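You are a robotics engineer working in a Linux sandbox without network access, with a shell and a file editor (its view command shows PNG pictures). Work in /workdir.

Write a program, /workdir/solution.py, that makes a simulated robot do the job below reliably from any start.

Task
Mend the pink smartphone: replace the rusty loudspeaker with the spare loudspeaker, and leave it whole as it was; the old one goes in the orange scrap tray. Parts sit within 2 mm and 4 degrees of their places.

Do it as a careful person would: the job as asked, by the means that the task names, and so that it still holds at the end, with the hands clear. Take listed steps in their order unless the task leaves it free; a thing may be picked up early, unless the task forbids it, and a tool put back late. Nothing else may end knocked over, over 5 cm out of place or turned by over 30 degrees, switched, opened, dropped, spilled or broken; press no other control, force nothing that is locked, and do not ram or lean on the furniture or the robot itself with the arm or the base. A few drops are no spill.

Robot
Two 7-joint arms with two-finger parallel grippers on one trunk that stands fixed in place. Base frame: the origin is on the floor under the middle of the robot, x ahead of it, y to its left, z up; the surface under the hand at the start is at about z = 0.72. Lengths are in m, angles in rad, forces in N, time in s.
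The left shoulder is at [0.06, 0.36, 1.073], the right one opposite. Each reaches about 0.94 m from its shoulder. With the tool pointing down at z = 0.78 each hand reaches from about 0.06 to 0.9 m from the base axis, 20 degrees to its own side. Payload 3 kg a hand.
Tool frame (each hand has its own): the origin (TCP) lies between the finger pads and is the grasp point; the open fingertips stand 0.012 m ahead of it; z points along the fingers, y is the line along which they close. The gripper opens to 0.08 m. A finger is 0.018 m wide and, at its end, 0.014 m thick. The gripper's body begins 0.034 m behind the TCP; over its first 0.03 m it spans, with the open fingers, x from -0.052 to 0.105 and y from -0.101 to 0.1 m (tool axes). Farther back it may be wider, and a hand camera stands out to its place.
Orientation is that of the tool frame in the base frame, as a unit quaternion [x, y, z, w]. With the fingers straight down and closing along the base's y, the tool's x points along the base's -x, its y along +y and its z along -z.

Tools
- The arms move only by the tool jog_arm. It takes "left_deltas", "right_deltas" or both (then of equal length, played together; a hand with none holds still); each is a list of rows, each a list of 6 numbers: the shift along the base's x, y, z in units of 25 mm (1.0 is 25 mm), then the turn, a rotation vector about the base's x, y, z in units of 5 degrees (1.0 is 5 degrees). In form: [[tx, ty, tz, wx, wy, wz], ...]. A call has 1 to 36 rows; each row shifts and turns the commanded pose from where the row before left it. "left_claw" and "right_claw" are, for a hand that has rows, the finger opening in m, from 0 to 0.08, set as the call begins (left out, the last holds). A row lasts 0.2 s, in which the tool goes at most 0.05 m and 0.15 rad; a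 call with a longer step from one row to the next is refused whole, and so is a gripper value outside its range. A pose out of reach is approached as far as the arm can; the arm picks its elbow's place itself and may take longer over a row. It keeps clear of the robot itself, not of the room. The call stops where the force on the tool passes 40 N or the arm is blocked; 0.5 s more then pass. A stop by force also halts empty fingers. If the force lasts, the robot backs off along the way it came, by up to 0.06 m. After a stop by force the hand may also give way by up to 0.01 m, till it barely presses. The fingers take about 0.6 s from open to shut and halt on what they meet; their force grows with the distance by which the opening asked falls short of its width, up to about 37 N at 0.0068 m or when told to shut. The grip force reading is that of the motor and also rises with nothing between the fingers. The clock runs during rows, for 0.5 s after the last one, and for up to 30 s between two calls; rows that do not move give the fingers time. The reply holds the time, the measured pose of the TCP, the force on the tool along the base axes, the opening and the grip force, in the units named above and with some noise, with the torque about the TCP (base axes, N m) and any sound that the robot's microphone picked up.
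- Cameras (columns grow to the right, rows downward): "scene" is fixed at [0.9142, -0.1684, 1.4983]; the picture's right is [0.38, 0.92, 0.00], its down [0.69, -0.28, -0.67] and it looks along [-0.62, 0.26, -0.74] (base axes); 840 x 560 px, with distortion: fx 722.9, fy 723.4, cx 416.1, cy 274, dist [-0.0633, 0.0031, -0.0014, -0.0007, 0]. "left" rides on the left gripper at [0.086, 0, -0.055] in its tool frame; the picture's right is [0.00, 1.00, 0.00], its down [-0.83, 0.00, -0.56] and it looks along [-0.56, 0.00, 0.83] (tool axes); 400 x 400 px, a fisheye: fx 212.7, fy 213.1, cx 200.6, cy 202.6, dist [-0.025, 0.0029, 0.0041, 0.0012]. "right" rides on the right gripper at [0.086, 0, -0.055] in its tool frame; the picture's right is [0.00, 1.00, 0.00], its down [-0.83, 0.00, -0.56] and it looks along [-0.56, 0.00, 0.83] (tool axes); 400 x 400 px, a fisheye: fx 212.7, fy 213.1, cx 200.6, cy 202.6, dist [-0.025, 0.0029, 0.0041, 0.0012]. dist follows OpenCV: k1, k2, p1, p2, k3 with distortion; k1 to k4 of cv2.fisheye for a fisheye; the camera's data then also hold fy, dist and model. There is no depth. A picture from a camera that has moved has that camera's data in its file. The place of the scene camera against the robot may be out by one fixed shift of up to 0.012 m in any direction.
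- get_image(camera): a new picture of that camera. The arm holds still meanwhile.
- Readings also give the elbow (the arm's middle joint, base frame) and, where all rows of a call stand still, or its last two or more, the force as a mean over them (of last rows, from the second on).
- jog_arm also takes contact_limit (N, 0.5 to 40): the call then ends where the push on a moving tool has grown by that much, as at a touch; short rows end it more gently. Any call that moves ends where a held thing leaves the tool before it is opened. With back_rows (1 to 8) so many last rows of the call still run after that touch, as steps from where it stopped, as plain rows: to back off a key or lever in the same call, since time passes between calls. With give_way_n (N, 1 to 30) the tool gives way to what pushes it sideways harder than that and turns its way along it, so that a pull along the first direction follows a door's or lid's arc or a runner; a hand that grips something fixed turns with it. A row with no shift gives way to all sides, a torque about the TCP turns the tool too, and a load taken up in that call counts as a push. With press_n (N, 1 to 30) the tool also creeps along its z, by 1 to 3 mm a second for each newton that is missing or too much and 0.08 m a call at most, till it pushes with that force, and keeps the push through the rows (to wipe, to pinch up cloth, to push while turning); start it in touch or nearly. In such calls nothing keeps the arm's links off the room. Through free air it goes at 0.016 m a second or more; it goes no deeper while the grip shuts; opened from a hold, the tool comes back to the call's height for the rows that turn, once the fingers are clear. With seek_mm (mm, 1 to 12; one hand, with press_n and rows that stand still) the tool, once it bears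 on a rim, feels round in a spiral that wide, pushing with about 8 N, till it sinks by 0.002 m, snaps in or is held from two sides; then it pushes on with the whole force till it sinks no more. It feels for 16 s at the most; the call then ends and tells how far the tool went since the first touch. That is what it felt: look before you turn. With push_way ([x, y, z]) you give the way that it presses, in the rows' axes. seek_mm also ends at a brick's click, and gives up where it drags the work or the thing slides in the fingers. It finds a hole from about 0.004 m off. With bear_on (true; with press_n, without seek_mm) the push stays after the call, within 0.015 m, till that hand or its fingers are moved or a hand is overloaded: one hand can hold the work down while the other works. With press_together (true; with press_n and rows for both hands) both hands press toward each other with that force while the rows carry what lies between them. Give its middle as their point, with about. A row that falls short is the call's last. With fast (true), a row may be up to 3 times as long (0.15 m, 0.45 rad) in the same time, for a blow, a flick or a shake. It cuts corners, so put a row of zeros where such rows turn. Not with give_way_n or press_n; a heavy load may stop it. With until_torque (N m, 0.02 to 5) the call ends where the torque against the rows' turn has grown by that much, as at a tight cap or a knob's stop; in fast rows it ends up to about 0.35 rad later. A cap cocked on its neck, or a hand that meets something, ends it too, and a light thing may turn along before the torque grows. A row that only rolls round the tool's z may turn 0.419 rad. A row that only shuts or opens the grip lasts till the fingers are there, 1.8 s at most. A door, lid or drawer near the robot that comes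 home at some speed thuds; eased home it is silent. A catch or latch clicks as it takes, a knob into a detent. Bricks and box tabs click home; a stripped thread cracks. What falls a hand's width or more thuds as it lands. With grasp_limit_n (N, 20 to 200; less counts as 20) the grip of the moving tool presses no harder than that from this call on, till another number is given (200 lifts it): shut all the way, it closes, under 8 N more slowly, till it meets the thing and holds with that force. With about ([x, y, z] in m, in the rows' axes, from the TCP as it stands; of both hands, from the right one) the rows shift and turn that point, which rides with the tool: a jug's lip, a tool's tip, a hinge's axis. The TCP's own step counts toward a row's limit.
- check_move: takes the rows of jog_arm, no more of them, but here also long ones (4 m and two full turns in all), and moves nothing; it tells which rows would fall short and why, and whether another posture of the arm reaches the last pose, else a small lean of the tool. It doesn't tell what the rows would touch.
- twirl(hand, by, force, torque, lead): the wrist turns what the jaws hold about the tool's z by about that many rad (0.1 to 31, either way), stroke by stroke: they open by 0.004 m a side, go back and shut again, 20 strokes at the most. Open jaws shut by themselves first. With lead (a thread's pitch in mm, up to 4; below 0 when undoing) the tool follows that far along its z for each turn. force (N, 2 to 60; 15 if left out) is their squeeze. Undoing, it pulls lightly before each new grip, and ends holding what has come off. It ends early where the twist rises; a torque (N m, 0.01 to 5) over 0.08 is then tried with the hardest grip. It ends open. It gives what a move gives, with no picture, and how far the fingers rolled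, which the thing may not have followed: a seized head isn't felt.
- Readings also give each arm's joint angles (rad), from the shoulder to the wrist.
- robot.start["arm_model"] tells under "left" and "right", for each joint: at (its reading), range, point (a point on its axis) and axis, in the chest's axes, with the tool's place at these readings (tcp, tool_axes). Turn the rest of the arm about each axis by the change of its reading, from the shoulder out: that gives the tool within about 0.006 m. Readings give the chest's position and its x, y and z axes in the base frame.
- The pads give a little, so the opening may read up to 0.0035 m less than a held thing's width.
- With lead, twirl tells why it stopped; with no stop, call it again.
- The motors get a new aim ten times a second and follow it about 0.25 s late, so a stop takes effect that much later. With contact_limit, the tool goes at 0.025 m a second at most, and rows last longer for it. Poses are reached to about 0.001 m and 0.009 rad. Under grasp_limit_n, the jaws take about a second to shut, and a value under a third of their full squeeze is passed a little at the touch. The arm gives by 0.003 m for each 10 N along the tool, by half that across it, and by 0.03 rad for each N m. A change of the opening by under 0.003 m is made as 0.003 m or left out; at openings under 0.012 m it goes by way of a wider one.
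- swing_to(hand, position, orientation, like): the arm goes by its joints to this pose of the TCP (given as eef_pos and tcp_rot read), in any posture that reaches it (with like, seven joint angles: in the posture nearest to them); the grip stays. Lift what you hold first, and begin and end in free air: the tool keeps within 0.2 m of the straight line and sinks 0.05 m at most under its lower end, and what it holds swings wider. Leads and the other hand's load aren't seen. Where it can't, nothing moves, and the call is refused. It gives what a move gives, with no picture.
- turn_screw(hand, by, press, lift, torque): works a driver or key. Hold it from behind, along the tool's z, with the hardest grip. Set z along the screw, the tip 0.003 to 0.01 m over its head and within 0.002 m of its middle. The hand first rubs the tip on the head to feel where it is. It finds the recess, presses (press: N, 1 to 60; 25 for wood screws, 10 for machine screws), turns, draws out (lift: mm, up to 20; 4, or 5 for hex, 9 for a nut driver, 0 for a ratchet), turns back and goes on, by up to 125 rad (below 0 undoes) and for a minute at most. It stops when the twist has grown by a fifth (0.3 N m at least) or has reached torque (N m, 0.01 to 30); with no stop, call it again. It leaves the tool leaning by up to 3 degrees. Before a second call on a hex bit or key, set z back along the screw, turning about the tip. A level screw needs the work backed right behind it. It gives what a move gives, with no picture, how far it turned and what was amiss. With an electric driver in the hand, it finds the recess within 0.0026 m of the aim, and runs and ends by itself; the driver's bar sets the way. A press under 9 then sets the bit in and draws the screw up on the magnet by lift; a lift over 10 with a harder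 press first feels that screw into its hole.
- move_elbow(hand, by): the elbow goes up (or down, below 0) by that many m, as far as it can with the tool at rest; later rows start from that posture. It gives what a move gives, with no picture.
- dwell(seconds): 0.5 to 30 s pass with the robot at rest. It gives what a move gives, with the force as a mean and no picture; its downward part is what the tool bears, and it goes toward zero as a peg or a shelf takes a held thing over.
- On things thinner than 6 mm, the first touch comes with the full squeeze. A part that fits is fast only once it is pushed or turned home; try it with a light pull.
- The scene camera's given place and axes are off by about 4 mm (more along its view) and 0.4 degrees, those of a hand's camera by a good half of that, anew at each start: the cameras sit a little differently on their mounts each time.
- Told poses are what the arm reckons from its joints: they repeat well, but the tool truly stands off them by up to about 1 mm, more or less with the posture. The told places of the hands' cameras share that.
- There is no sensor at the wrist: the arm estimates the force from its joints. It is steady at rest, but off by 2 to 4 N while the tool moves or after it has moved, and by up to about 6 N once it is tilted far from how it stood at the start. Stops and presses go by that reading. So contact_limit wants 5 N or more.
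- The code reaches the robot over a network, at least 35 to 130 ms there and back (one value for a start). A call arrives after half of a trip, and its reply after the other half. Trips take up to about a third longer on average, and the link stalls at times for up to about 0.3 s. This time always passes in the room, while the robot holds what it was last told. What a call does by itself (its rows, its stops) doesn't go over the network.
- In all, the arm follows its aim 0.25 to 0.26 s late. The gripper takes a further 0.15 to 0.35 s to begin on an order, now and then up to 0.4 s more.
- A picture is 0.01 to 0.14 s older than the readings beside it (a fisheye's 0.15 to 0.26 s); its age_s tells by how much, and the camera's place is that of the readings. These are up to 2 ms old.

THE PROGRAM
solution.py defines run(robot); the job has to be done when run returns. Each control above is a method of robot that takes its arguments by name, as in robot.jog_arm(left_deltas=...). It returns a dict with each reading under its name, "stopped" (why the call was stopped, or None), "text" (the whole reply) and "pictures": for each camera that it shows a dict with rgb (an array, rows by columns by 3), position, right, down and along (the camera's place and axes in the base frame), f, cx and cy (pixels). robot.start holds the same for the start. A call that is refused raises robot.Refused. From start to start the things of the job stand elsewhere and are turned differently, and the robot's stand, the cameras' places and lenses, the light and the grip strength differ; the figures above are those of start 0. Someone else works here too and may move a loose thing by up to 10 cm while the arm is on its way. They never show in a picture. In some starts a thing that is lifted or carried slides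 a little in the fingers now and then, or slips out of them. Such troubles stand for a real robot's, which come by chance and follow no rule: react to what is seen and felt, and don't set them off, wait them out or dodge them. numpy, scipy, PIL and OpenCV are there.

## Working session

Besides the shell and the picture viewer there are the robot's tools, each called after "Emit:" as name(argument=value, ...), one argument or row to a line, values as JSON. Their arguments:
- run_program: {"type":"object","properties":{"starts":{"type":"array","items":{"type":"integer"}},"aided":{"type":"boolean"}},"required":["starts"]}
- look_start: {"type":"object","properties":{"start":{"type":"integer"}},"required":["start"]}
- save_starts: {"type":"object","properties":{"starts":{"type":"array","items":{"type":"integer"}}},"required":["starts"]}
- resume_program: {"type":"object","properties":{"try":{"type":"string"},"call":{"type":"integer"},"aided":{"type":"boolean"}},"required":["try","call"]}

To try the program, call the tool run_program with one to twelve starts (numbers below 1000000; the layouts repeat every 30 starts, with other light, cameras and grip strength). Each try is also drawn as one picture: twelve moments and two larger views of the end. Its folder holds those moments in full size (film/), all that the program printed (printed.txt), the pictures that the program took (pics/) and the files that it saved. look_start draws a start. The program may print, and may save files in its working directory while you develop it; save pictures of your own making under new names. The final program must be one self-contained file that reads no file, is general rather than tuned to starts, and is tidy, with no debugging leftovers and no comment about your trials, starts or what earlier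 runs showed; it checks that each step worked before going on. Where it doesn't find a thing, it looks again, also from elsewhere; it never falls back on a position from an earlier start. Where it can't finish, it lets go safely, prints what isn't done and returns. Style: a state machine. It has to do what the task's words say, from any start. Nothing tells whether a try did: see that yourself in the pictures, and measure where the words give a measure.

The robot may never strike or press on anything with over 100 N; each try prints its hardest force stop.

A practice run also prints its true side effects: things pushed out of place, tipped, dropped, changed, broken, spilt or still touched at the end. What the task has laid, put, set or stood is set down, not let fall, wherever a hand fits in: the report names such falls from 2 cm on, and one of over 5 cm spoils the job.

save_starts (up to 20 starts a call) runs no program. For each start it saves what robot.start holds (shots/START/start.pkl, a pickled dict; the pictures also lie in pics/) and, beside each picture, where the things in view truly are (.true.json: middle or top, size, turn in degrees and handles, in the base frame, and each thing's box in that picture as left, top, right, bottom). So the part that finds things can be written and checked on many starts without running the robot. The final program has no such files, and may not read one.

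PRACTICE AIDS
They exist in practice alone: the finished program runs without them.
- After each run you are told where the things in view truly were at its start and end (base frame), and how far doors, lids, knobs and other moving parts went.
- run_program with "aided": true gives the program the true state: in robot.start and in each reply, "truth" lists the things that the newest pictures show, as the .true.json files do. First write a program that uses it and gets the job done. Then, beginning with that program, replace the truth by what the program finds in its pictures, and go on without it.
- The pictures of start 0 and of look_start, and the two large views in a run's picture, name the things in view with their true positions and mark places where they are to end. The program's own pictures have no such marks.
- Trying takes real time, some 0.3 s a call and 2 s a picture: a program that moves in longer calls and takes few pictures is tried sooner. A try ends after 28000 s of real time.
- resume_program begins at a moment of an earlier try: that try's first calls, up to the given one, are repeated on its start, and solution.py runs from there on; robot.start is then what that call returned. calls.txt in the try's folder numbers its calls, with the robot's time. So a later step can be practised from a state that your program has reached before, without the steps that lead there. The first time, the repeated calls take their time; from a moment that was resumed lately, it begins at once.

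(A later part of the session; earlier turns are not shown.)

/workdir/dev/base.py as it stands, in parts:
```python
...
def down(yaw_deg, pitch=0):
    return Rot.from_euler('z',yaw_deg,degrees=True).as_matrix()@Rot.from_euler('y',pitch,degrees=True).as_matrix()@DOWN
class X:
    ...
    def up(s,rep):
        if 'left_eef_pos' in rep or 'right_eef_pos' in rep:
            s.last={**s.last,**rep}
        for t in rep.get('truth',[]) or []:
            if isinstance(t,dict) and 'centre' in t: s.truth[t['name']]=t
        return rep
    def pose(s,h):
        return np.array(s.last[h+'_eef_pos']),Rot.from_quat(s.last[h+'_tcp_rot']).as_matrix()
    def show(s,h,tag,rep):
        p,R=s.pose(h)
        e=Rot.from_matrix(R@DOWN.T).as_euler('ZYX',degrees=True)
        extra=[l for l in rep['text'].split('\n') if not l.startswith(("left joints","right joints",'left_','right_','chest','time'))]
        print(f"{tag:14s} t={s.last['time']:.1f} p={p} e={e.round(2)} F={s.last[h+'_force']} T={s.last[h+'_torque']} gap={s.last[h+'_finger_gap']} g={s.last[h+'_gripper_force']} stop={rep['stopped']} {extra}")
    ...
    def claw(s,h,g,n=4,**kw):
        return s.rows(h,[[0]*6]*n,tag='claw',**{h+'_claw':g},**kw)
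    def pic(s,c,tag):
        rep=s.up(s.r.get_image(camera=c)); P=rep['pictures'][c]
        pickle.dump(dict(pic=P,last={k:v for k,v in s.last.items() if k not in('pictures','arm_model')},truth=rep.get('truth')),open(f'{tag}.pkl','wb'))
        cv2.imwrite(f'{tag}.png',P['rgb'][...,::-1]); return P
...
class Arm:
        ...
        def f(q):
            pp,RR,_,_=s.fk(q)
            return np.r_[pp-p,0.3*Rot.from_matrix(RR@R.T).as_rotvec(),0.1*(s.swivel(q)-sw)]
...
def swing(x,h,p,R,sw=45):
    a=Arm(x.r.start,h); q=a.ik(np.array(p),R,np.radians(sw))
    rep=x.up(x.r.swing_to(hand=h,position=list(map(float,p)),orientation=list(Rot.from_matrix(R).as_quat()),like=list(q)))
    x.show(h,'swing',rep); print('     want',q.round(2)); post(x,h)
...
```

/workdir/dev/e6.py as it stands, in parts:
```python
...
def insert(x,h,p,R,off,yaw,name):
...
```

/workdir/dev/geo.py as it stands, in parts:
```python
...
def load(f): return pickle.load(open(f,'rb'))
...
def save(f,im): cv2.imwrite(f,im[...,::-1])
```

View /workdir/dev/m.png

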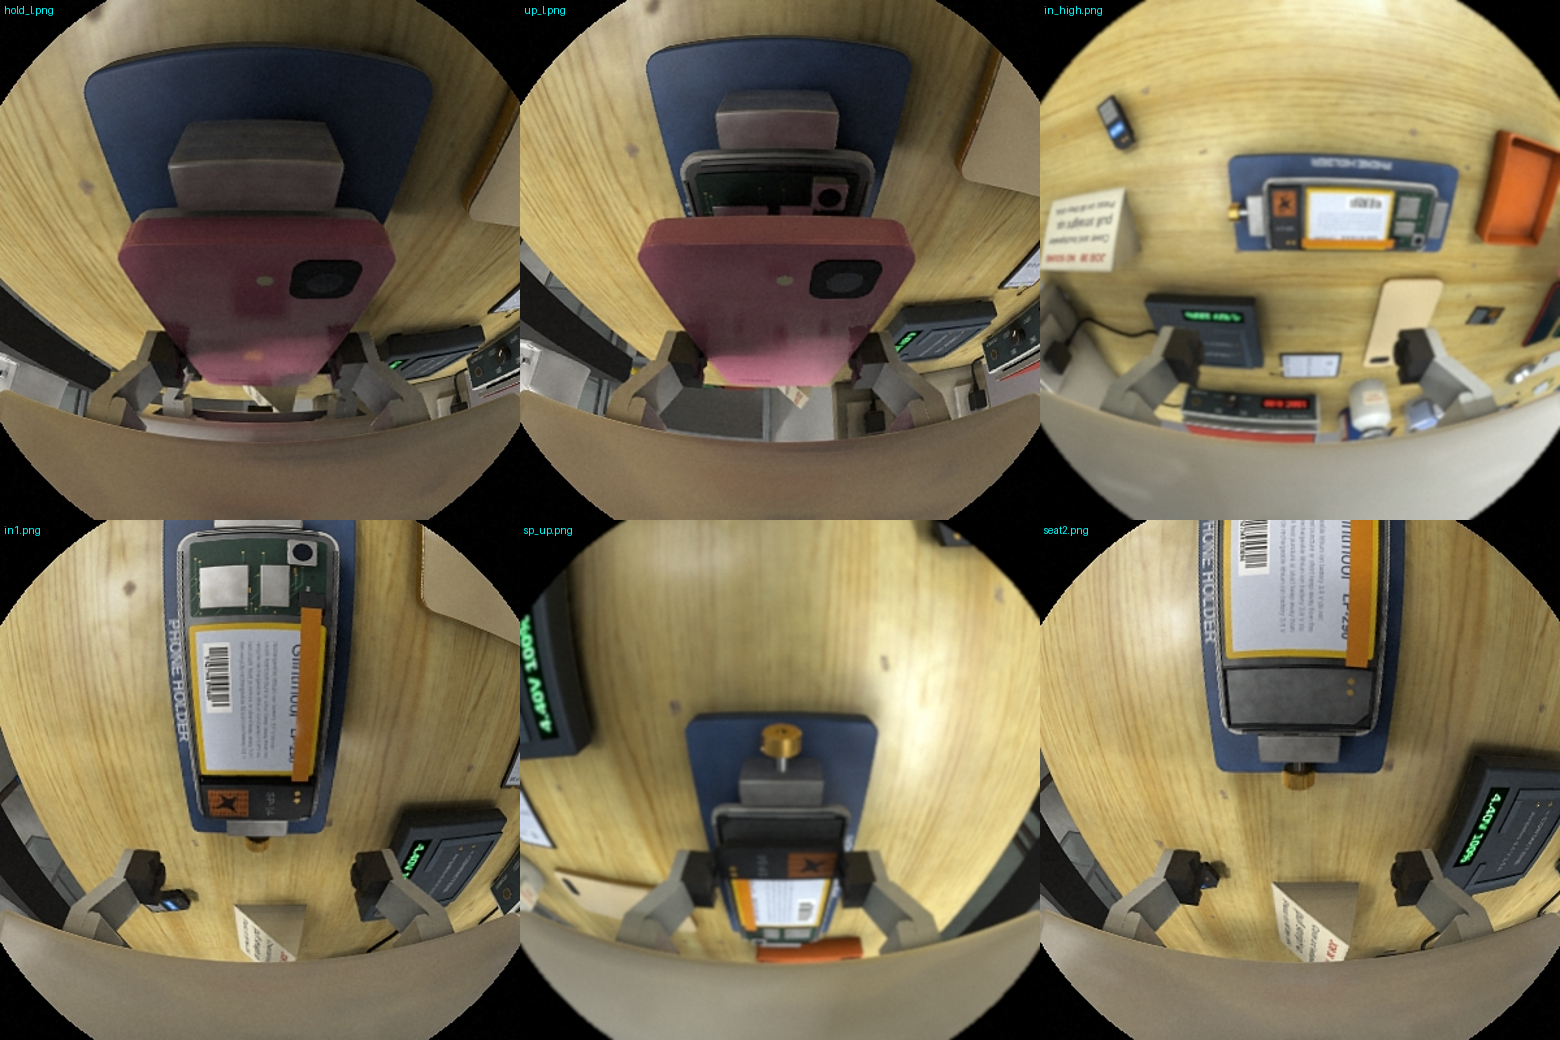

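```bash
cd /workdir; cat > dev/ylib.py <<'E'
class Y(X):
    def __init__(s,r):
        super().__init__(r); s.cmd={h:s.pose(h) for h in('left','right')}
    def go(s,h,pos,R=None,step=0.04,turn=0.14,hold=0,tag=None,**kw):
        p,R0=s.cmd[h]
        if R is None: R=R0
        pos=np.array(pos,float); d=pos-p; w=Rot.from_matrix(R@R0.T).as_rotvec()
        n=max(1,int(np.ceil(max(np.linalg.norm(d)/step,np.linalg.norm(w)/turn))))
        rows=[list(d/n/0.025)+list(np.degrees(w)/n/5)]*n+[[0]*6]*hold
        rep=s.up(s.r.jog_arm(**{h+'_deltas':rows},**kw))
        if rep['stopped']:
            m=s.pose(h)
            if "row's line" in rep['stopped']: u=d/np.linalg.norm(d); s.cmd[h]=(p+u*((m[0]-p)@u),R)
            else: s.cmd[h]=m
        else: s.cmd[h]=(pos,R)
        if tag: s.show(h,tag,rep)
        return rep
    def by(s,h,d,**kw): return s.go(h,s.cmd[h][0]+d,**kw)
    def grip(s,h,g,n=5): return s.up(s.r.jog_arm(**{h+'_deltas':[[0]*6]*n,h+'_claw':g}))
    def gap(s,h): return s.last[h+'_finger_gap']
def heard(rep): return [l for l in rep['text'].split('\n') if 'heard' in l or 'lean' in l]
def hold(x,h,c,dy,R,deep=0.006):
    x.go(h,[c[0],c[1]+dy,0.80],R,**{h+'_claw':0.068})
    x.go(h,[c[0],c[1]+dy,0.754],R,step=0.01,contact_limit=6)
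    x.go(h,[c[0],c[1]+dy,0.742],R,step=0.002,contact_limit=6)
    x.by(h,[0,0,-deep],step=0.002,hold=1,tag='hold')
def unhold(x,h,s):
    x.by(h,[0,0,0.011],step=0.003); x.grip(h,0.08)
    x.by(h,[0,s*0.03,0.02],step=0.01); x.by(h,[0,s*0.1,0.1])
E
cat > dev/e7.py <<'E'
def mm(v): return (np.array(v)*1e3).round(1)
def take(x,h,p,R,op):
    x.grip(h,op); x.go(h,p+[0,0,0.006],R,step=0.01); x.go(h,p,R,step=0.003)
    rep=x.grip(h,0.0,6); g=x.gap(h); p1=x.pose(h)[0]; f0=x.last[h+'_force'][2]; out=[]; hh=heard(rep)
    for i in range(7):
        if hh: break
        rep=x.by(h,[0,0,0.002],step=0.002); out.append((round(f0-x.last[h+'_force'][2]),float(mm(x.pose(h)[0]-p1)[2]))); hh=heard(rep)
    x.go(h,p+[0,0,0.010],R,step=0.004)
    print('  take gap',g,x.last[h+'_gripper_force'],'at',mm(p1-p),out,hh,'gap',x.gap(h))
    return p1
def push(x,h,p,R,off,yaw):
    R2=Rot.from_euler('z',yaw,degrees=True).as_matrix()@R
    x.go(h,p+[0,0,0.009],R); x.go(h,p+[off[0]*1e-3,off[1]*1e-3,0.008],R2,hold=2)
    a=mm(x.pose(h)[0]-p)
    rep=x.by(h,[0,0,-0.012],step=0.002,contact_limit=5); t=mm(x.pose(h)[0]-p)
    f0=np.array(x.last[h+'_force']); out=[]; ok=bool(heard(rep))
    for i in range(8):
        if ok: break
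        rep=x.by(h,[0,0,-0.002],hold=0); f=np.array(x.last[h+'_force']); out.append((round(f[2]),float(mm(x.pose(h)[0]-p)[2])))
        ok=bool(heard(rep))
        if f[2]>31: break
    print('push',off,yaw,'actual',a,'touch',t,out,heard(rep),'end',mm(x.pose(h)[0]-p),x.last[h+'_force'])
    x.go(h,np.r_[x.cmd[h][0][:2],x.pose(h)[0][2]],hold=1)
    return ok
def trial(x,h,p,R,op,off,yaw,name):
    p1=take(x,h,p,R,op)
    ok=push(x,h,p,R,off,yaw)
    if not ok:
        rep=x.up(x.r.jog_arm(**{h+'_deltas':[[0]*6]*5},press_n=30,seek_mm=4,push_way=[0,0,-1]))
        print('   seek',rep['stopped'],[l for l in rep['text'].split('\n') if not l.startswith(('left','right','chest','time'))],mm(x.pose(h)[0]-p)); x.cmd[h]=x.pose(h)
        ok=bool(heard(rep))
        if not ok: ok=push(x,h,p,R,(0,0),0)
    x.grip(h,op); x.by(h,[0,0,0.012]); x.pic(h,f'{name[:4]}_{off[0]}_{off[1]}_{yaw}'); t=x.truth[name]; print('   ->',t['centre'],t['yaw'],t['tilt'])
    return ok
def run(robot):
    import sys; sys.stdout=open('log.txt','w',buffering=1)
    x=Y(robot)
    c=np.array(x.truth['pink back cover']['centre']); print(c)
    RL=down(-90,-20); RR=down(90,-20)
    for h,s,R in(('left',1,RL),('right',-1,RR)):
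        p=np.array([c[0],c[1]+s*0.18,0.9]); swing(x,h,p,R); x.cmd[h]=(p,R)
    hold(x,'right',c,-0.068,RR,0.008)
    x.go('left',[c[0],c[1]+0.03,0.80],RL)
    p=np.array([c[0],c[1]+0.002,0.7685])
    if COVER:
      for off,yaw in(((0,0),0),((1,0),0),((0,1),0),((0,-2),0),((-2,0),0),((0,0),2),((0,3),0),((3,0),0)):
        if not trial(x,'left',p,RL,0.075,off,yaw,'pink back cover'): return
      return
    take(x,'left',p,RL,0.075)
    unhold(x,'right',-1)
    x.go('left',p+[0,0,0.018],step=0.005); x.go('left',p+[0,0.33,0.018],step=0.02)
    x.by('left',[0,0,-0.06],step=0.004,contact_limit=5)
    x.claw('left',0.08); x.by('left',[0,0,0.1])
    hold(x,'left',c,0.042,RL)
    R=down(90); p=np.array([c[0],c[1]-0.051,0.7685])
    x.go('right',[c[0],c[1]-0.07,0.80],R,right_claw=0.058)
    for off,yaw in(((0,0),0),((1,0),0),((0,1),0),((0,-1),0),((0,-2),0),((0,2),0),((-2,0),0),((0,0),3),((0,3),0),((3,0),0)):
        if not trial(x,'right',p,R,0.058,off,yaw,'rusty loudspeaker'): return
E
(cat dev/base.py dev/ylib.py; echo COVER=True; cat dev/e7.py) > solution.py
```

```text
(no output)
```

Emit:
run_program(
  starts=[2],
  aided=true,
)

```text
start 2: the program ran to its end; ended at 242 s after 208 calls; force stops 0; side effects: sp holder is still touched; picture: runs/009_start2/film.png
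truly, at the start (base frame, m): spare loudspeaker middle [0.516, -0.254, 0.731], turned -98.0 degrees; pink back cover middle [0.5, -0.08, 0.758], turned -90.0 degrees; orange scrap tray top [0.47, 0.1, 0.724], turned -90.0 degrees; repair ticket middle [0.512, -0.345, 0.748], turned -90.0 degrees; battery charger plug middle [0.66, -0.458, 0.805], turned -180.0 degrees; loudspeaker rest middle [0.516, -0.254, 0.724], turned -98.0 degrees; charge key middle [0.616, -0.275, 0.742], slid to -0.0 (shut 0.0, open 0.002); battery charger middle [0.655, -0.23, 0.732], turned -90.0 degrees; battery charger cord middle [0.672, -0.386, 0.732]; black circuit board middle [0.65, 0.135, 0.721], turned 82.0 degrees; orange scrap tray middle [0.47, 0.1, 0.732], turned -90.0 degrees; red phone middle [0.665, 0.3, 0.724], turned 98.0 degrees; phone holder middle [0.5, -0.08, 0.74], turned -90.0 degrees; gold glass back middle [0.655, 0.0, 0.728], turned -180.0 degrees; gold phone middle [0.655, 0.0, 0.723], turned -180.0 degrees; alcohol pump dish middle [0.8, -0.015, 0.805], slid to -0.0 (shut 0.0, open 0.004)
truly, at the end (base frame, m): spare loudspeaker middle [0.516, -0.254, 0.731], turned -98.0 degrees; pink back cover middle [0.5, -0.081, 0.758], turned -90.0 degrees; orange scrap tray top [0.47, 0.1, 0.724], turned -90.0 degrees; phone holder middle [0.5, -0.081, 0.74], turned -90.0 degrees; loudspeaker rest middle [0.516, -0.254, 0.724], turned -98.0 degrees; charge key middle [0.616, -0.275, 0.742], slid to -0.0 (shut 0.0, open 0.002); battery charger middle [0.655, -0.23, 0.732], turned -90.0 degrees; gold phone middle [0.655, 0.0, 0.723], turned -180.0 degrees; gold glass back middle [0.655, 0.0, 0.728], turned -180.0 degrees; orange scrap tray middle [0.47, 0.1,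 0.732], turned -90.0 degrees; repair ticket middle [0.512, -0.345, 0.748], turned -90.0 degrees; flat phone battery middle [0.73, -0.106, 0.722], turned 90.0 degrees; black circuit board middle [0.65, 0.135, 0.721], turned 82.0 degrees; battery charger cord middle [0.672, -0.386, 0.732]; heat dial middle [0.798, -0.225, 0.75], turned to 0.0 degrees (shut 0.0, open 270.0); alcohol dispenser middle [0.8, -0.015, 0.759], turned -90.0 degrees
truly, parts that move: charge key slides from 0 (shut) to 2 (open) mm: -0 at the start, -0 to -0 on the way, -0 at the end; alcohol pump dish slides from 0 (shut) to 4 (open) mm: -0 at the start, -0 to -0 on the way, -0 at the end; heat dial turns from 0 (shut) to 270 (open) degrees: 0 at the start, 0 to 0 on the way, 0 at the end; flat phone battery lead turns from -10 (shut) to 170 (open) degrees: -0.1 at the start, -0.1 to -0.1 on the way, -0.1 at the end
```

```bash
cd /workdir; cat runs/009_start2/log.txt | cut -c1-330; (cat dev/base.py dev/ylib.py; echo COVER=False; cat dev/e7.py) > solution.py
```

```text
[ 0.5   -0.08   0.758]
swing          t=2.8 p=[0.4998 0.0998 0.9006] e=[-90.25 -20.03   0.04] F=[-0.8, -0.3, 0.4] T=[0.21, -0.16, -0.01] gap=0.08 g=0.2 stop=None []
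     want [-0.97  0.81  1.35  2.4  -0.88  0.59 -0.56]
      left q [-0.965, 0.791, 1.346, 2.407, -0.859, 0.579, -0.576] swivel 43.9
swing          t=6.0 p=[ 0.5005 -0.2598  0.9006] e=[ 89.93 -20.11  -0.07] F=[-2.9, -0.3, -2.2] T=[0.06, -0.27, -0.25] gap=0.08 g=0.1 stop=None []
     want [-1.46  0.79  1.47  2.55 -0.77  0.66 -0.95]
      right q [-1.463, 0.785, 1.466, 2.546, -0.759, 0.651, -0.953] swivel 44.7
hold           t=13.2 p=[ 0.4999 -0.1484  0.7486] e=[ 89.92 -20.03   0.01] F=[-5.2, -3.1, 21.5] T=[-0.11, 0.18, 0.13] gap=0.0681 g=0.3 stop=None []
  take gap 0.0594 37.6 at [ 0.6 -0.1  0.6] [(5, 0.0), (9, 0.0), (13, 0.0), (18, 0.0), (4, 9.9)] ['heard: pop'] gap 0.0594
push (0, 0) 0 actual [-0.2  0.5  8.4] touch [-0.1  0.1  1.9] [(5, 1.7), (10, 1.7), (13, 1.6), (18, 1.5), (21, 0.3)] ['heard: snap'] end [ 0.  -0.1  0.3] [-5.8, 1.6, 21.4]
   -> [0.499, -0.08, 0.758] -90.0 0
  take gap 0.0594 37.6 at [ 0.2  0.2 -0.4] [(5, 0.1), (12, 0.1), (2, 4.7)] ['heard: pop'] gap 0.0594
push (1, 0) 0 actual [1.2 0.5 7.4] touch [1.3 0.6 3. ] [(2, 1.0), (6, 0.9), (10, 0.8), (14, 0.8), (19, 0.7), (23, 0.7), (28, 0.6), (30, -0.3)] ['heard: snap'] end [ 0.5  0.1 -0.3] [-10.0, 6.8, 29.9]
   -> [0.5, -0.08, 0.758] -90.0 0
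  take gap 0.0594 37.9 at [ 0.4  0.3 -0.2] [(6, 0.0), (12, 0.0), (0, 4.6)] ['heard: pop'] gap 0.0594
push (0, 1) 0 actual [-0.1  1.3  7.6] touch [0.1 0.7 1.3] [(5, 1.2), (10, 1.2), (13, 1.1), (19, 1.0), (22, -0.1)] ['heard: snap'] end [ 0.2  0.2 -0.1] [-4.6, 1.2, 21.8]
   -> [0.5, -0.08, 0.758] -90.0 0
  take gap 0.0594 38.1 at [ 0.1  0.5 -0.2] [(6, 0.0), (12, 0.0), (2, 5.5)] ['heard: pop'] gap 0.0594
push (0, -2) 0 actual [ 0.2 -1.1  7.6] touch [ 0.2 -0.8  1.2] [(6, 1.1), (11, 1.1), (15, 1.0), (20, 1.0), (24, 0.9), (27, 0.8), (28, -0.4)] ['heard: snap'] end [ 0.5 -0.4 -0.4] [-6.2, 8.8, 27.9]
   -> [0.5, -0.08, 0.758] -90.0 0
  take gap 0.0594 37.4 at [0.2 0.1 0. ] [(6, 0.0), (12, 0.0), (16, 0.3), (4, 7.9)] ['heard: pop'] gap 0.0594
push (-2, 0) 0 actual [-1.7  0.4  8. ] touch [-0.9 -0.1  1.3] [(4, 1.2), (8, 1.1), (13, 1.0), (18, 0.9), (21, 0.7), (24, -0.2)] ['heard: snap'] end [-0.5 -0.3 -0.2] [-3.2, 2.6, 24.4]
   -> [0.499, -0.081, 0.758] -90.0 0
  take gap 0.0594 37.7 at [-0.3 -0.2 -0.6] [(6, 0.1), (12, 0.1), (-8, 1.3)] ['heard: pop'] gap 0.0594
push (0, 0) 2 actual [0.  0.3 7.8] touch [0.3 0.  1.8] [(6, 1.7), (9, 1.7), (14, 1.7), (18, 1.7), (23, 1.7), (27, 1.7), (31, 1.7)] [] end [ 0.6 -0.2  1.7] [-6.0, 4.1, 31.1]
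   seek stopped in row 5 (left hand): it sank and bears again, or is held from two sides; the commanded pose is now the measured one ['the left tool went since the first touch: [0.0001, -0.0002, -0.0002]', 'stopped in row 5 (left hand): it sank and bears again, or is held from two sides; the commanded pose is now the measured on
push (0, 0) 0 actual [-0.2 -0.5  7.6] touch [ 0.  -0.6  0.7] [(6, 0.7), (9, 0.6), (14, 0.5), (19, 0.5), (23, 0.4), (26, -0.8)] ['heard: snap'] end [ 0.2 -0.4 -0.8] [-9.2, 7.3, 26.4]
   -> [0.5, -0.081, 0.758] -89.0 0
  take gap 0.0594 37.8 at [ 0.3 -0.3 -0.4] [(6, 0.1), (12, 0.1), (1, 5.5)] ['heard: pop'] gap 0.0594
push (0, 3) 0 actual [0.5 2.5 7.7] touch [0.7 2.1 1.4] [(4, 1.2), (9, 1.1), (14, 1.1), (18, 1.1), (23, 1.1), (24, 0.4), (28, 0.3), (33, 0.3)] [] end [0.6 2.  0.3] [-7.4, 5.4, 33.3]
   seek stopped in row 5 (left hand): it sank and bears again, or is held from two sides; the commanded pose is now the measured one ['the left tool went since the first touch: [-0.001, 0.0003, -0.0008]', 'stopped in row 5 (left hand): it sank and bears again, or is held from two sides; the commanded pose is now the measured one
push (0, 0) 0 actual [ 0.  -0.7  8.4] touch [-0.5 -0.7 -0.3] [(7, -0.4), (10, -0.6), (16, -0.6), (19, -0.7), (21, -0.7), (24, -1.5)] ['heard: snap'] end [-0.9 -1.1 -1.5] [-7.5, 3.0, 23.9]
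   -> [0.499, -0.081, 0.758] -90.0 0
  take gap 0.0594 37.6 at [-0.6 -0.4 -0.3] [(5, 0.0), (10, 0.0), (17, 0.7), (2, 8.4)] ['heard: pop'] gap 0.0594
push (3, 0) 0 actual [ 3.2 -0.4  8.1] touch [ 3.4 -0.4  2.7] [(5, 2.6), (10, 2.5), (14, 2.4), (18, 2.3), (23, 2.2), (25, 2.0), (30, 1.9), (34, 1.9)] [] end [ 3.6 -0.8  1.9] [-4.9, 6.5, 34.2]
   seek stopped in row 5 (left hand): it sank and bears again, or is held from two sides; the commanded pose is now the measured one ['the left tool went since the first touch: [-0.0025, -0.0001, -0.003]', 'heard: snap', 'stopped in row 5 (left hand): it sank and bears again, or is held from two sides; the commanded pose is now 
   -> [0.5, -0.081, 0.758] -90.0 0
```

Emit:
run_program(
  starts=[2],
  aided=true,
)

```text
start 2: the program crashed; ended at 100 s after 73 calls; force stops 2, the hardest at 40 N; side effects: sp scrap was pushed out of place; sp holder was pushed out of place; picture: runs/010_start2/film.png
truly, at the start (base frame, m): spare loudspeaker middle [0.516, -0.254, 0.731], turned -98.0 degrees; pink back cover middle [0.5, -0.08, 0.758], turned -90.0 degrees; orange scrap tray top [0.47, 0.1, 0.724], turned -90.0 degrees; repair ticket middle [0.512, -0.345, 0.748], turned -90.0 degrees; battery charger plug middle [0.66, -0.458, 0.805], turned -180.0 degrees; loudspeaker rest middle [0.516, -0.254, 0.724], turned -98.0 degrees; charge key middle [0.616, -0.275, 0.742], slid to -0.0 (shut 0.0, open 0.002); battery charger middle [0.655, -0.23, 0.732], turned -90.0 degrees; battery charger cord middle [0.672, -0.386, 0.732]; black circuit board middle [0.65, 0.135, 0.721], turned 82.0 degrees; orange scrap tray middle [0.47, 0.1, 0.732], turned -90.0 degrees; red phone middle [0.665, 0.3, 0.724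], turned 98.0 degrees; phone holder middle [0.5, -0.08, 0.74], turned -90.0 degrees; gold glass back middle [0.655, 0.0, 0.728], turned -180.0 degrees; gold phone middle [0.655, 0.0, 0.723], turned -180.0 degrees; alcohol pump dish middle [0.8, -0.015, 0.805], slid to -0.0 (shut 0.0, open 0.004)
truly, at the end (base frame, m): spare loudspeaker middle [0.516, -0.254, 0.731], turned -98.0 degrees; pink back cover middle [0.5, 0.249, 0.758], turned -90.0 degrees; orange scrap tray top [0.465, 0.392, 0.724], turned -90.0 degrees; loudspeaker rest middle [0.516, -0.254, 0.724], turned -98.0 degrees; gold phone middle [0.655, 0.0, 0.723], turned -180.0 degrees; gold glass back middle [0.655, 0.0, 0.728], turned -180.0 degrees; charge key middle [0.616, -0.275, 0.742], slid to -0.0 (shut 0.0, open 0.002); battery charger middle [0.655, -0.23, 0.732], turned -90.0 degrees; repair ticket middle [0.512, -0.345, 0.748], turned -90.0 degrees; black circuit board middle [0.65, 0.135, 0.721], turned 82.0 degrees; flat phone battery middle [0.73, -0.106, 0.722], turned 90.0 degrees; phone holder middle [0.5, 0.249, 0.74], turned -90.0 degrees; alcohol dispenser middle [0.8, -0.015, 0.759], turned -90.0 degrees; alcohol pump dish middle [0.8, -0.015, 0.805], slid to -0.0 (shut 0.0, open 0.004); battery charger cord middle [0.672, -0.386, 0.732]; heat dial middle [0.798, -0.225, 0.75], turned to 0.0 degrees (shut 0.0, open 270.0)
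truly, parts that move: charge key slides from 0 (shut) to 2 (open) mm: -0 at the start, -0 to -0 on the way, -0 at the end; alcohol pump dish slides from 0 (shut) to 4 (open) mm: -0 at the start, -0 to -0 on the way, -0 at the end; heat dial turns from 0 (shut) to 270 (open) degrees: 0 at the start, 0 to 0 on the way, 0 at the end
Traceback (most recent call last):
  File "solution.py", line 158, in run
    if not trial(x,'right',p,R,0.058,off,yaw,'rusty loudspeaker'): return
           ~~~~~^^^^^^^^^^^^^^^^^^^^^^^^^^^^^^^^^^^^^^^^^^^^^^^^^
  File "solution.py", line 133, in trial
    x.grip(h,op); x.by(h,[0,0,0.012]); x.pic(h,f'{name[:4]}_{off[0]}_{off[1]}_{yaw}'); t=x.truth[name]; print('   ->',t['centre'],t['yaw'],t['tilt'])
                                                                                         ~~~~~~~^^^^^^
KeyError: 'rusty loudspeaker'
```

```bash
cd /workdir; cat runs/010_start2/log.txt | cut -c1-330; diff <(head -12 runs/010_start2/log.txt) <(head -12 runs/009_start2/log.txt) | wc -l; sed -n 1,30p runs/010_start2/calls.txt | cut -c1-200
```

```text
[ 0.5   -0.08   0.758]
swing          t=2.8 p=[0.4999 0.0996 0.9006] e=[-89.93 -19.79   0.07] F=[-0.7, -0.4, 0.2] T=[0.22, -0.15, 0.01] gap=0.08 g=0.2 stop=None []
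     want [-0.97  0.81  1.35  2.4  -0.88  0.59 -0.56]
      left q [-0.963, 0.785, 1.344, 2.407, -0.86, 0.578, -0.569] swivel 43.5
swing          t=6.0 p=[ 0.5005 -0.2605  0.9   ] e=[ 89.93 -19.95  -0.07] F=[-2.6, -0.5, -2.2] T=[0.05, -0.21, -0.24] gap=0.08 g=0.0 stop=None []
     want [-1.46  0.79  1.47  2.55 -0.77  0.66 -0.95]
      right q [-1.463, 0.78, 1.466, 2.546, -0.754, 0.648, -0.958] swivel 44.4
hold           t=13.5 p=[ 0.4996 -0.1477  0.7486] e=[ 89.92 -20.03   0.01] F=[-4.3, -2.7, 23.5] T=[-0.28, 0.49, 0.31] gap=0.0681 g=0.9 stop=None []
  take gap 0.0594 37.7 at [0.2 0.6 0.8] [(4, 0.0), (9, 0.0), (13, 0.0), (2, 0.2), (7, 0.0), (14, 0.0), (18, 1.0)] [] gap 0.0594
claw           t=44.7 p=[0.4999 0.2517 0.773 ] e=[-89.93 -19.95   0.07] F=[-2.0, -1.3, -0.5] T=[0.11, -0.14, 0.14] gap=0.08 g=0.0 stop=None ['stops so far: 1, the hardest at 40 N']
hold           t=55.5 p=[ 0.5006 -0.0378  0.7368] e=[-89.94 -19.87   0.15] F=[-1.5, -0.6, 1.8] T=[0.28, -0.19, 0.03] gap=0.068 g=0.1 stop=None ['stops so far: 1, the hardest at 40 N']
  take gap 0.0 27.2 at [ 0.2 -1.2  8. ] [(2, 2.5), (1, 4.0), (3, 6.4), (2, 7.9), (2, 10.0), (2, 11.9), (2, 14.3)] [] gap 0.0
push (0, 0) 0 actual [ 0.1 -1.  16.3] touch [ 0.4 -0.7  4.2] [(-1, 1.9), (-1, 0.1), (-1, -2.1), (-2, -4.0), (-2, -6.0), (-1, -8.1), (-2, -9.9), (-1, -12.1)] [] end [  0.3  -0.8 -12.1] [-1.1, 0.4, -0.7]
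   seek stopped in row 5 (right hand): the force on the tool passed its limit at 40 N (the readings are from after the stop); the commanded pose is now the measured one ['stops so far: 2, the hardest at 40 N', 'stopped in row 5 (right hand): the force on the tool passed its limit at 40 N (the readings are from after the stop); t
push (0, 0) 0 actual [-0.4 -0.3  7.8] touch [ 0.1  0.1 -3.9] [(1, -5.9), (-1, -8.0), (0, -9.9), (0, -11.9), (1, -14.5), (0, -16.0), (-2, -18.0), (-2, -20.2)] [] end [  0.3   0.3 -20.2] [0.5, -0.1, -1.6]
24
1 2.8 s swing_to
2 6.0 s swing_to
3 7.3 s jog_arm
4 9.8 s jog_arm
5 11.5 s jog_arm
6 13.5 s jog_arm
7 15.0 s jog_arm
8 16.8 s jog_arm
9 18.4 s jog_arm
10 19.6 s jog_arm
11 21.9 s jog_arm
12 22.9 s jog_arm
13 23.9 s jog_arm
14 24.9 s jog_arm
15 26.0 s jog_arm
16 27.0 s jog_arm
17 28.0 s jog_arm
18 29.1 s jog_arm
19 29.9 s jog_arm
20 31.3 s jog_arm
21 33.3 s jog_arm
22 34.6 s jog_arm
23 36.1 s jog_arm
24 37.3 s jog_arm
25 41.2 s jog_arm
26 42.9 s jog_arm
27 44.7 s jog_arm
28 45.8 s jog_arm
29 48.8 s jog_arm
30 52.0 s jog_arm
```

View /workdir/runs/010_start2/film.png

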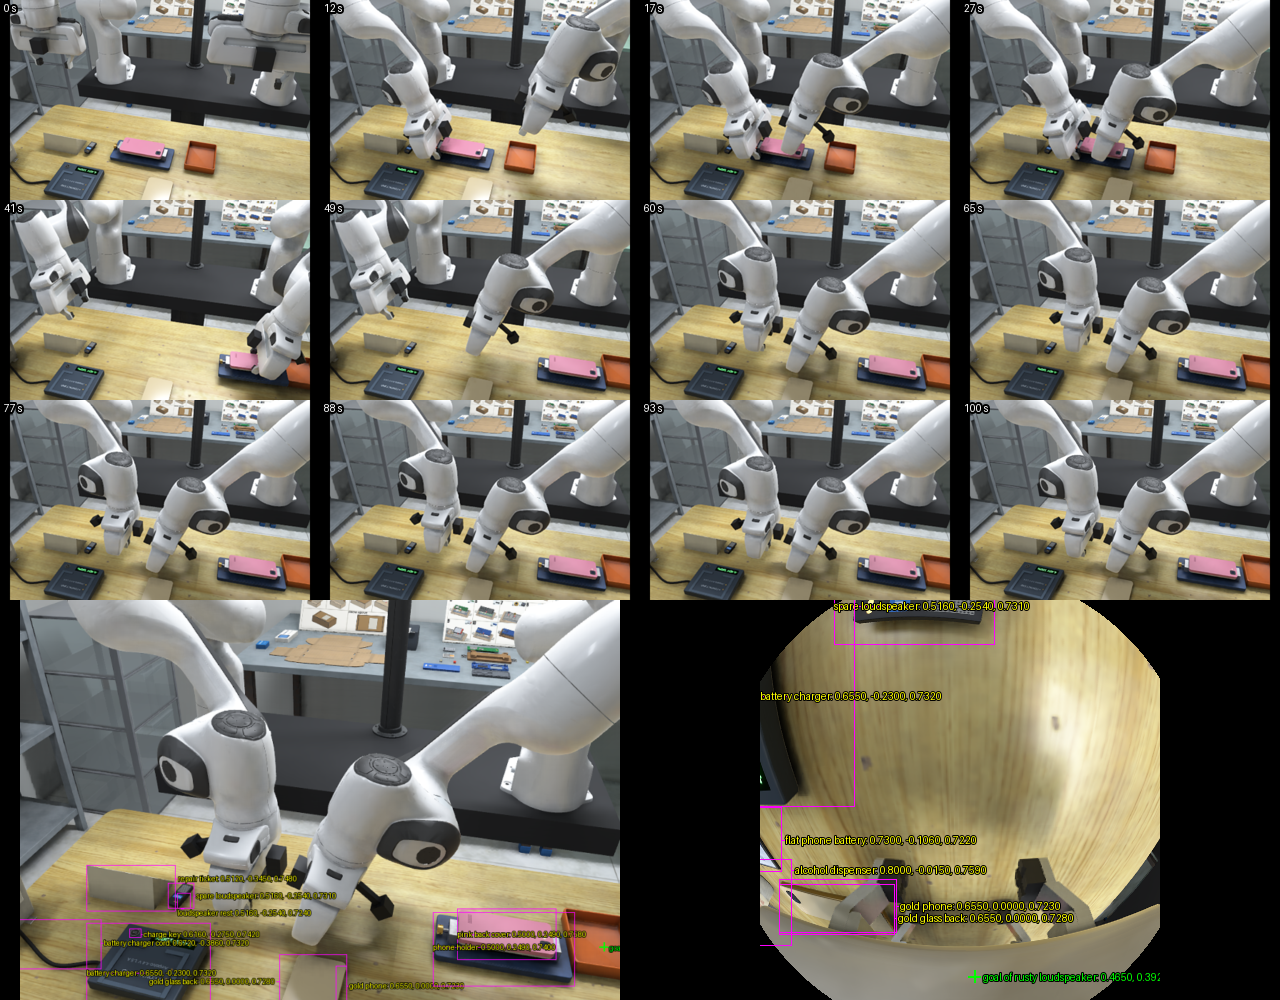

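```bash
cd /workdir; python3 - <<'E'
s=open('dev/e7.py').read()
s=s.replace("""    for i in range(7):
        if hh: break
        rep=x.by(h,[0,0,0.002],step=0.002); out.append((round(f0-x.last[h+'_force'][2]),float(mm(x.pose(h)[0]-p1)[2]))); hh=heard(rep)
""","""    for i in range(9):
        if hh: break
        rep=x.by(h,[0,0,0.002],step=0.002); out.append((round(f0-x.last[h+'_force'][2]),float(mm(x.pose(h)[0]-p1)[2]),rep['stopped'])); hh=heard(rep)
    if not hh: print(out); raise SystemExit
""")
s=s.replace("t=x.truth[name]; print('   ->',t['centre'],t['yaw'],t['tilt'])","t=x.truth.get(name,{}); print('   ->',t.get('centre'),t.get('yaw'),t.get('tilt'))")
s=s.replace("[l for l in rep['text'].split('\\n') if not l.startswith(('left','right','chest','time'))]","[l for l in rep['text'].split('\\n') if not l.startswith(('left','right','chest','time','stopped'))]").replace("print('   seek',rep['stopped'],","print('   seek',rep['stopped'][30:80],")
open('dev/e7.py','w').write(s)
E
(cat dev/base.py dev/ylib.py; echo COVER=False; cat dev/e7.py) > solution.py
```

```text
(no output)
```

Emit:
run_program(
  starts=[2],
  aided=true,
)

```text
start 2: the program ran to its end; ended at 178 s after 144 calls; force stops 3, the hardest at 40 N; side effects: sp holder is still touched; picture: runs/011_start2/film.png
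truly, at the start (base frame, m): spare loudspeaker middle [0.516, -0.254, 0.731], turned -98.0 degrees; pink back cover middle [0.5, -0.08, 0.758], turned -90.0 degrees; orange scrap tray top [0.47, 0.1, 0.724], turned -90.0 degrees; repair ticket middle [0.512, -0.345, 0.748], turned -90.0 degrees; battery charger plug middle [0.66, -0.458, 0.805], turned -180.0 degrees; loudspeaker rest middle [0.516, -0.254, 0.724], turned -98.0 degrees; charge key middle [0.616, -0.275, 0.742], slid to -0.0 (shut 0.0, open 0.002); battery charger middle [0.655, -0.23, 0.732], turned -90.0 degrees; battery charger cord middle [0.672, -0.386, 0.732]; black circuit board middle [0.65, 0.135, 0.721], turned 82.0 degrees; orange scrap tray middle [0.47, 0.1, 0.732], turned -90.0 degrees; red phone middle [0.665, 0.3, 0.724], turned 98.0 degrees; phone holder middle [0.5, -0.08, 0.74], turned -90.0 degrees; gold glass back middle [0.655, 0.0, 0.728], turned -180.0 degrees; gold phone middle [0.655, 0.0, 0.723], turned -180.0 degrees; alcohol pump dish middle [0.8, -0.015, 0.805], slid to -0.0 (shut 0.0, open 0.004)
truly, at the end (base frame, m): spare loudspeaker middle [0.516, -0.254, 0.731], turned -98.0 degrees; pink back cover middle [0.5, 0.25, 0.724], turned -90.0 degrees; rusty loudspeaker middle [0.499, -0.131, 0.757], turned -90.0 degrees; orange scrap tray top [0.47, 0.1, 0.724], turned -90.0 degrees; phone holder middle [0.499, -0.081, 0.74], turned -90.0 degrees; loudspeaker rest middle [0.516, -0.254, 0.724], turned -98.0 degrees; orange scrap tray middle [0.47, 0.1, 0.732], turned -90.0 degrees; gold phone middle [0.655, 0.0, 0.723], turned -180.0 degrees; gold glass back middle [0.655, 0.0, 0.728], turned -180.0 degrees; charge key middle [0.616, -0.275, 0.742], slid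 to -0.0 (shut 0.0, open 0.002); battery charger middle [0.655, -0.23, 0.732], turned -90.0 degrees; repair ticket middle [0.512, -0.345, 0.748], turned -90.0 degrees; black circuit board middle [0.65, 0.135, 0.721], turned 82.0 degrees; flat phone battery middle [0.73, -0.106, 0.722], turned 90.0 degrees; flat phone battery lead middle [0.751, -0.158, 0.723], turned to -0.1 degrees (shut -10.0, open 170.0); alcohol dispenser middle [0.8, -0.015, 0.759], turned -90.0 degrees
truly, parts that move: charge key slides from 0 (shut) to 2 (open) mm: -0 at the start, -0 to -0 on the way, -0 at the end; alcohol pump dish slides from 0 (shut) to 4 (open) mm: -0 at the start, -0 to -0 on the way, -0 at the end; heat dial turns from 0 (shut) to 270 (open) degrees: 0 at the start, 0 to 0 on the way, 0 at the end; flat phone battery lead turns from -10 (shut) to 170 (open) degrees: -0.1 at the start, -0.1 to -0.1 on the way, -0.1 at the end
```

```bash
cd /workdir; cat runs/011_start2/log.txt | tail -n +8 | cut -c1-420
```

```text
hold           t=13.5 p=[ 0.4999 -0.1479  0.7487] e=[ 89.92 -20.03   0.01] F=[-4.5, -0.2, 18.5] T=[-0.27, -0.34, -0.04] gap=0.0681 g=0.3 stop=None []
  take gap 0.0594 38.2 at [0.4 0.9 0.4] [(4, 0.0, None), (9, 0.0, None), (14, 0.0, None), (17, 0.0, None), (6, 9.3, None)] ['heard: pop'] gap 0.0594
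claw           t=45.5 p=[0.4995 0.2519 0.7351] e=[-89.93 -19.79   0.07] F=[-2.1, -0.9, 0.8] T=[0.18, -0.1, 0.12] gap=0.08 g=0.1 stop=None []
hold           t=56.1 p=[ 0.5004 -0.0377  0.7493] e=[-90.01 -19.78   0.08] F=[-4.1, 2.4, 15.8] T=[0.32, -0.09, 0.07] gap=0.0681 g=0.1 stop=None []
  take gap 0.0488 37.8 at [-0.4  0.3  0.2] [(3, 0.0, None), (9, 0.0, None), (-1, 6.1, None)] ['heard: pop'] gap 0.0488
push (0, 0) 0 actual [-0.9  0.3  8.1] touch [-0.7  0.2  1.4] [(5, 1.3), (10, 1.2), (16, 1.4), (22, 1.3), (24, 0.0)] ['heard: snap'] end [-0.6  0.3  0. ] [-5.5, -3.4, 23.7]
   -> [0.499, -0.13, 0.757] -90.0 0
  take gap 0.0488 38.1 at [-0.5 -0.4  0.3] [(6, 0.0, None), (10, 0.0, None), (1, 6.0, None)] ['heard: pop'] gap 0.0488
push (1, 0) 0 actual [0.3 0.1 7.9] touch [-0.3 -0.1  1.3] [(6, 1.2), (11, 1.2), (16, 1.1), (22, 1.0), (26, -0.4)] ['heard: snap'] end [-0.2 -0.1 -0.4] [-11.6, -6.1, 26.0]
   -> [0.499, -0.13, 0.757] -90.0 0
  take gap 0.0488 38.5 at [-0.7  0.4  0.2] [(3, 0.0, None), (9, 0.0, None), (1, 6.3, None)] ['heard: pop'] gap 0.0488
push (0, 1) 0 actual [-0.7  1.2  7.5] touch [-1.   0.4  1.5] [(4, 1.3), (9, 1.2), (15, 1.2), (21, 1.0), (26, -0.2)] ['heard: snap'] end [-0.8  0.2 -0.2] [-10.8, -9.2, 26.3]
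   -> [0.499, -0.13, 0.757] -90.0 0
  take gap 0.0488 38.1 at [-1.1 -0.2  0.2] [(2, 0.0, None), (10, 0.0, None), (0, 6.0, None)] ['heard: pop'] gap 0.0488
push (0, -1) 0 actual [-0.2 -1.   7.3] touch [-0.2 -0.6  1.5] [(4, 1.4), (10, 1.3), (16, 1.2), (20, 1.2), (-2, -0.1)] ['heard: snap'] end [-0.6  0.  -0.1] [-0.2, 1.9, -2.5]
   -> [0.499, -0.13, 0.757] -90.0 0
  take gap 0.0488 38.4 at [-0.3 -0.5  0.3] [(6, 0.0, None), (13, 0.0, None), (4, 5.8, None)] ['heard: pop'] gap 0.0488
push (0, -2) 0 actual [ 0.3 -2.5  7.7] touch [ 0.3 -1.3  1.4] [(4, 1.3), (10, 1.2), (14, 1.2), (20, 1.1), (-1, -0.1)] ['heard: snap'] end [ 0.  -1.1 -0.1] [-1.9, 0.6, -0.6]
   -> [0.5, -0.131, 0.757] -90.0 0
[(0, 2.3, None), (1, 4.0, None), (1, 6.6, None), (2, 7.9, None), (3, 10.1, None), (1, 12.1, None), (2, 13.7, None), (0, 15.8, None), (0, 18.0, None)]
```

Emit:
save_starts(
  starts=[30,31,32,33,34,35,36,37,38,39,40,41,42,43,44,45,46,47,48,49],
)

```text
shots/30: start.pkl, pics/000_scene.true.json, pics/000_right.true.json, pics/000_left.true.json
shots/31: start.pkl, pics/000_scene.true.json, pics/000_right.true.json, pics/000_left.true.json
shots/32: start.pkl, pics/000_scene.true.json, pics/000_right.true.json, pics/000_left.true.json
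shots/33: start.pkl, pics/000_scene.true.json, pics/000_right.true.json, pics/000_left.true.json
shots/34: start.pkl, pics/000_scene.true.json, pics/000_right.true.json, pics/000_left.true.json
shots/35: start.pkl, pics/000_scene.true.json, pics/000_right.true.json, pics/000_left.true.json
shots/36: start.pkl, pics/000_scene.true.json, pics/000_right.true.json, pics/000_left.true.json
shots/37: start.pkl, pics/000_scene.true.json, pics/000_right.true.json, pics/000_left.true.json
shots/38: start.pkl, pics/000_scene.true.json, pics/000_right.true.json, pics/000_left.true.json
shots/39: start.pkl, pics/000_scene.true.json, pics/000_right.true.json, pics/000_left.true.json
shots/40: start.pkl, pics/000_scene.true.json, pics/000_right.true.json, pics/000_left.true.json
shots/41: start.pkl, pics/000_scene.true.json, pics/000_right.true.json, pics/000_left.true.json
shots/42: start.pkl, pics/000_scene.true.json, pics/000_right.true.json, pics/000_left.true.json
shots/43: start.pkl, pics/000_scene.true.json, pics/000_right.true.json, pics/000_left.true.json
shots/44: start.pkl, pics/000_scene.true.json, pics/000_right.true.json, pics/000_left.true.json
shots/45: start.pkl, pics/000_scene.true.json, pics/000_right.true.json, pics/000_left.true.json
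shots/46: start.pkl, pics/000_scene.true.json, pics/000_right.true.json, pics/000_left.true.json
shots/47: start.pkl, pics/000_scene.true.json, pics/000_right.true.json, pics/000_left.true.json
shots/48: start.pkl, pics/000_scene.true.json, pics/000_right.true.json, pics/000_left.true.json
shots/49: start.pkl, pics/000_scene.true.json, pics/000_right.true.json, pics/000_left.true.json
```

```bash
cd /workdir; ls runs/009_start2/pics | head; cat runs/009_start2/pics/$(ls runs/009_start2/pics | grep -v true | grep json | tail -1); python3 - <<'E'
import sys; sys.path.insert(0,'dev')
from geo import *
ims=[]
for s in range(20):
    d=load(f'shots/{s}/start.pkl')
    ims.append(np.hstack([d['pictures'][c]['rgb'][:340] for c in ('right','left')]))
W=np.vstack([np.hstack(ims[i*4:i*4+4]) for i in range(5)])
save('dev/m.png',cv2.resize(W,None,fx=.6,fy=.6,interpolation=cv2.INTER_AREA))
E
```

```text
000_left.json
000_left.png
000_right.json
000_right.png
000_scene.json
000_scene.png
036_left.json
036_left.png
063_left.json
063_left.png
{"position": [0.5008, 0.0198, 0.8023], "right": [1.0, -0.0027, 0.0072], "down": [-0.0074, -0.5855, 0.8107], "along": [0.002, -0.8107, -0.5855], "f": 212.7, "cx": 200.6, "cy": 202.6, "fy": 213.1, "dist": [-0.025, 0.0029, 0.0041, 0.0012], "model": "fisheye", "age_s": 0.207}
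```

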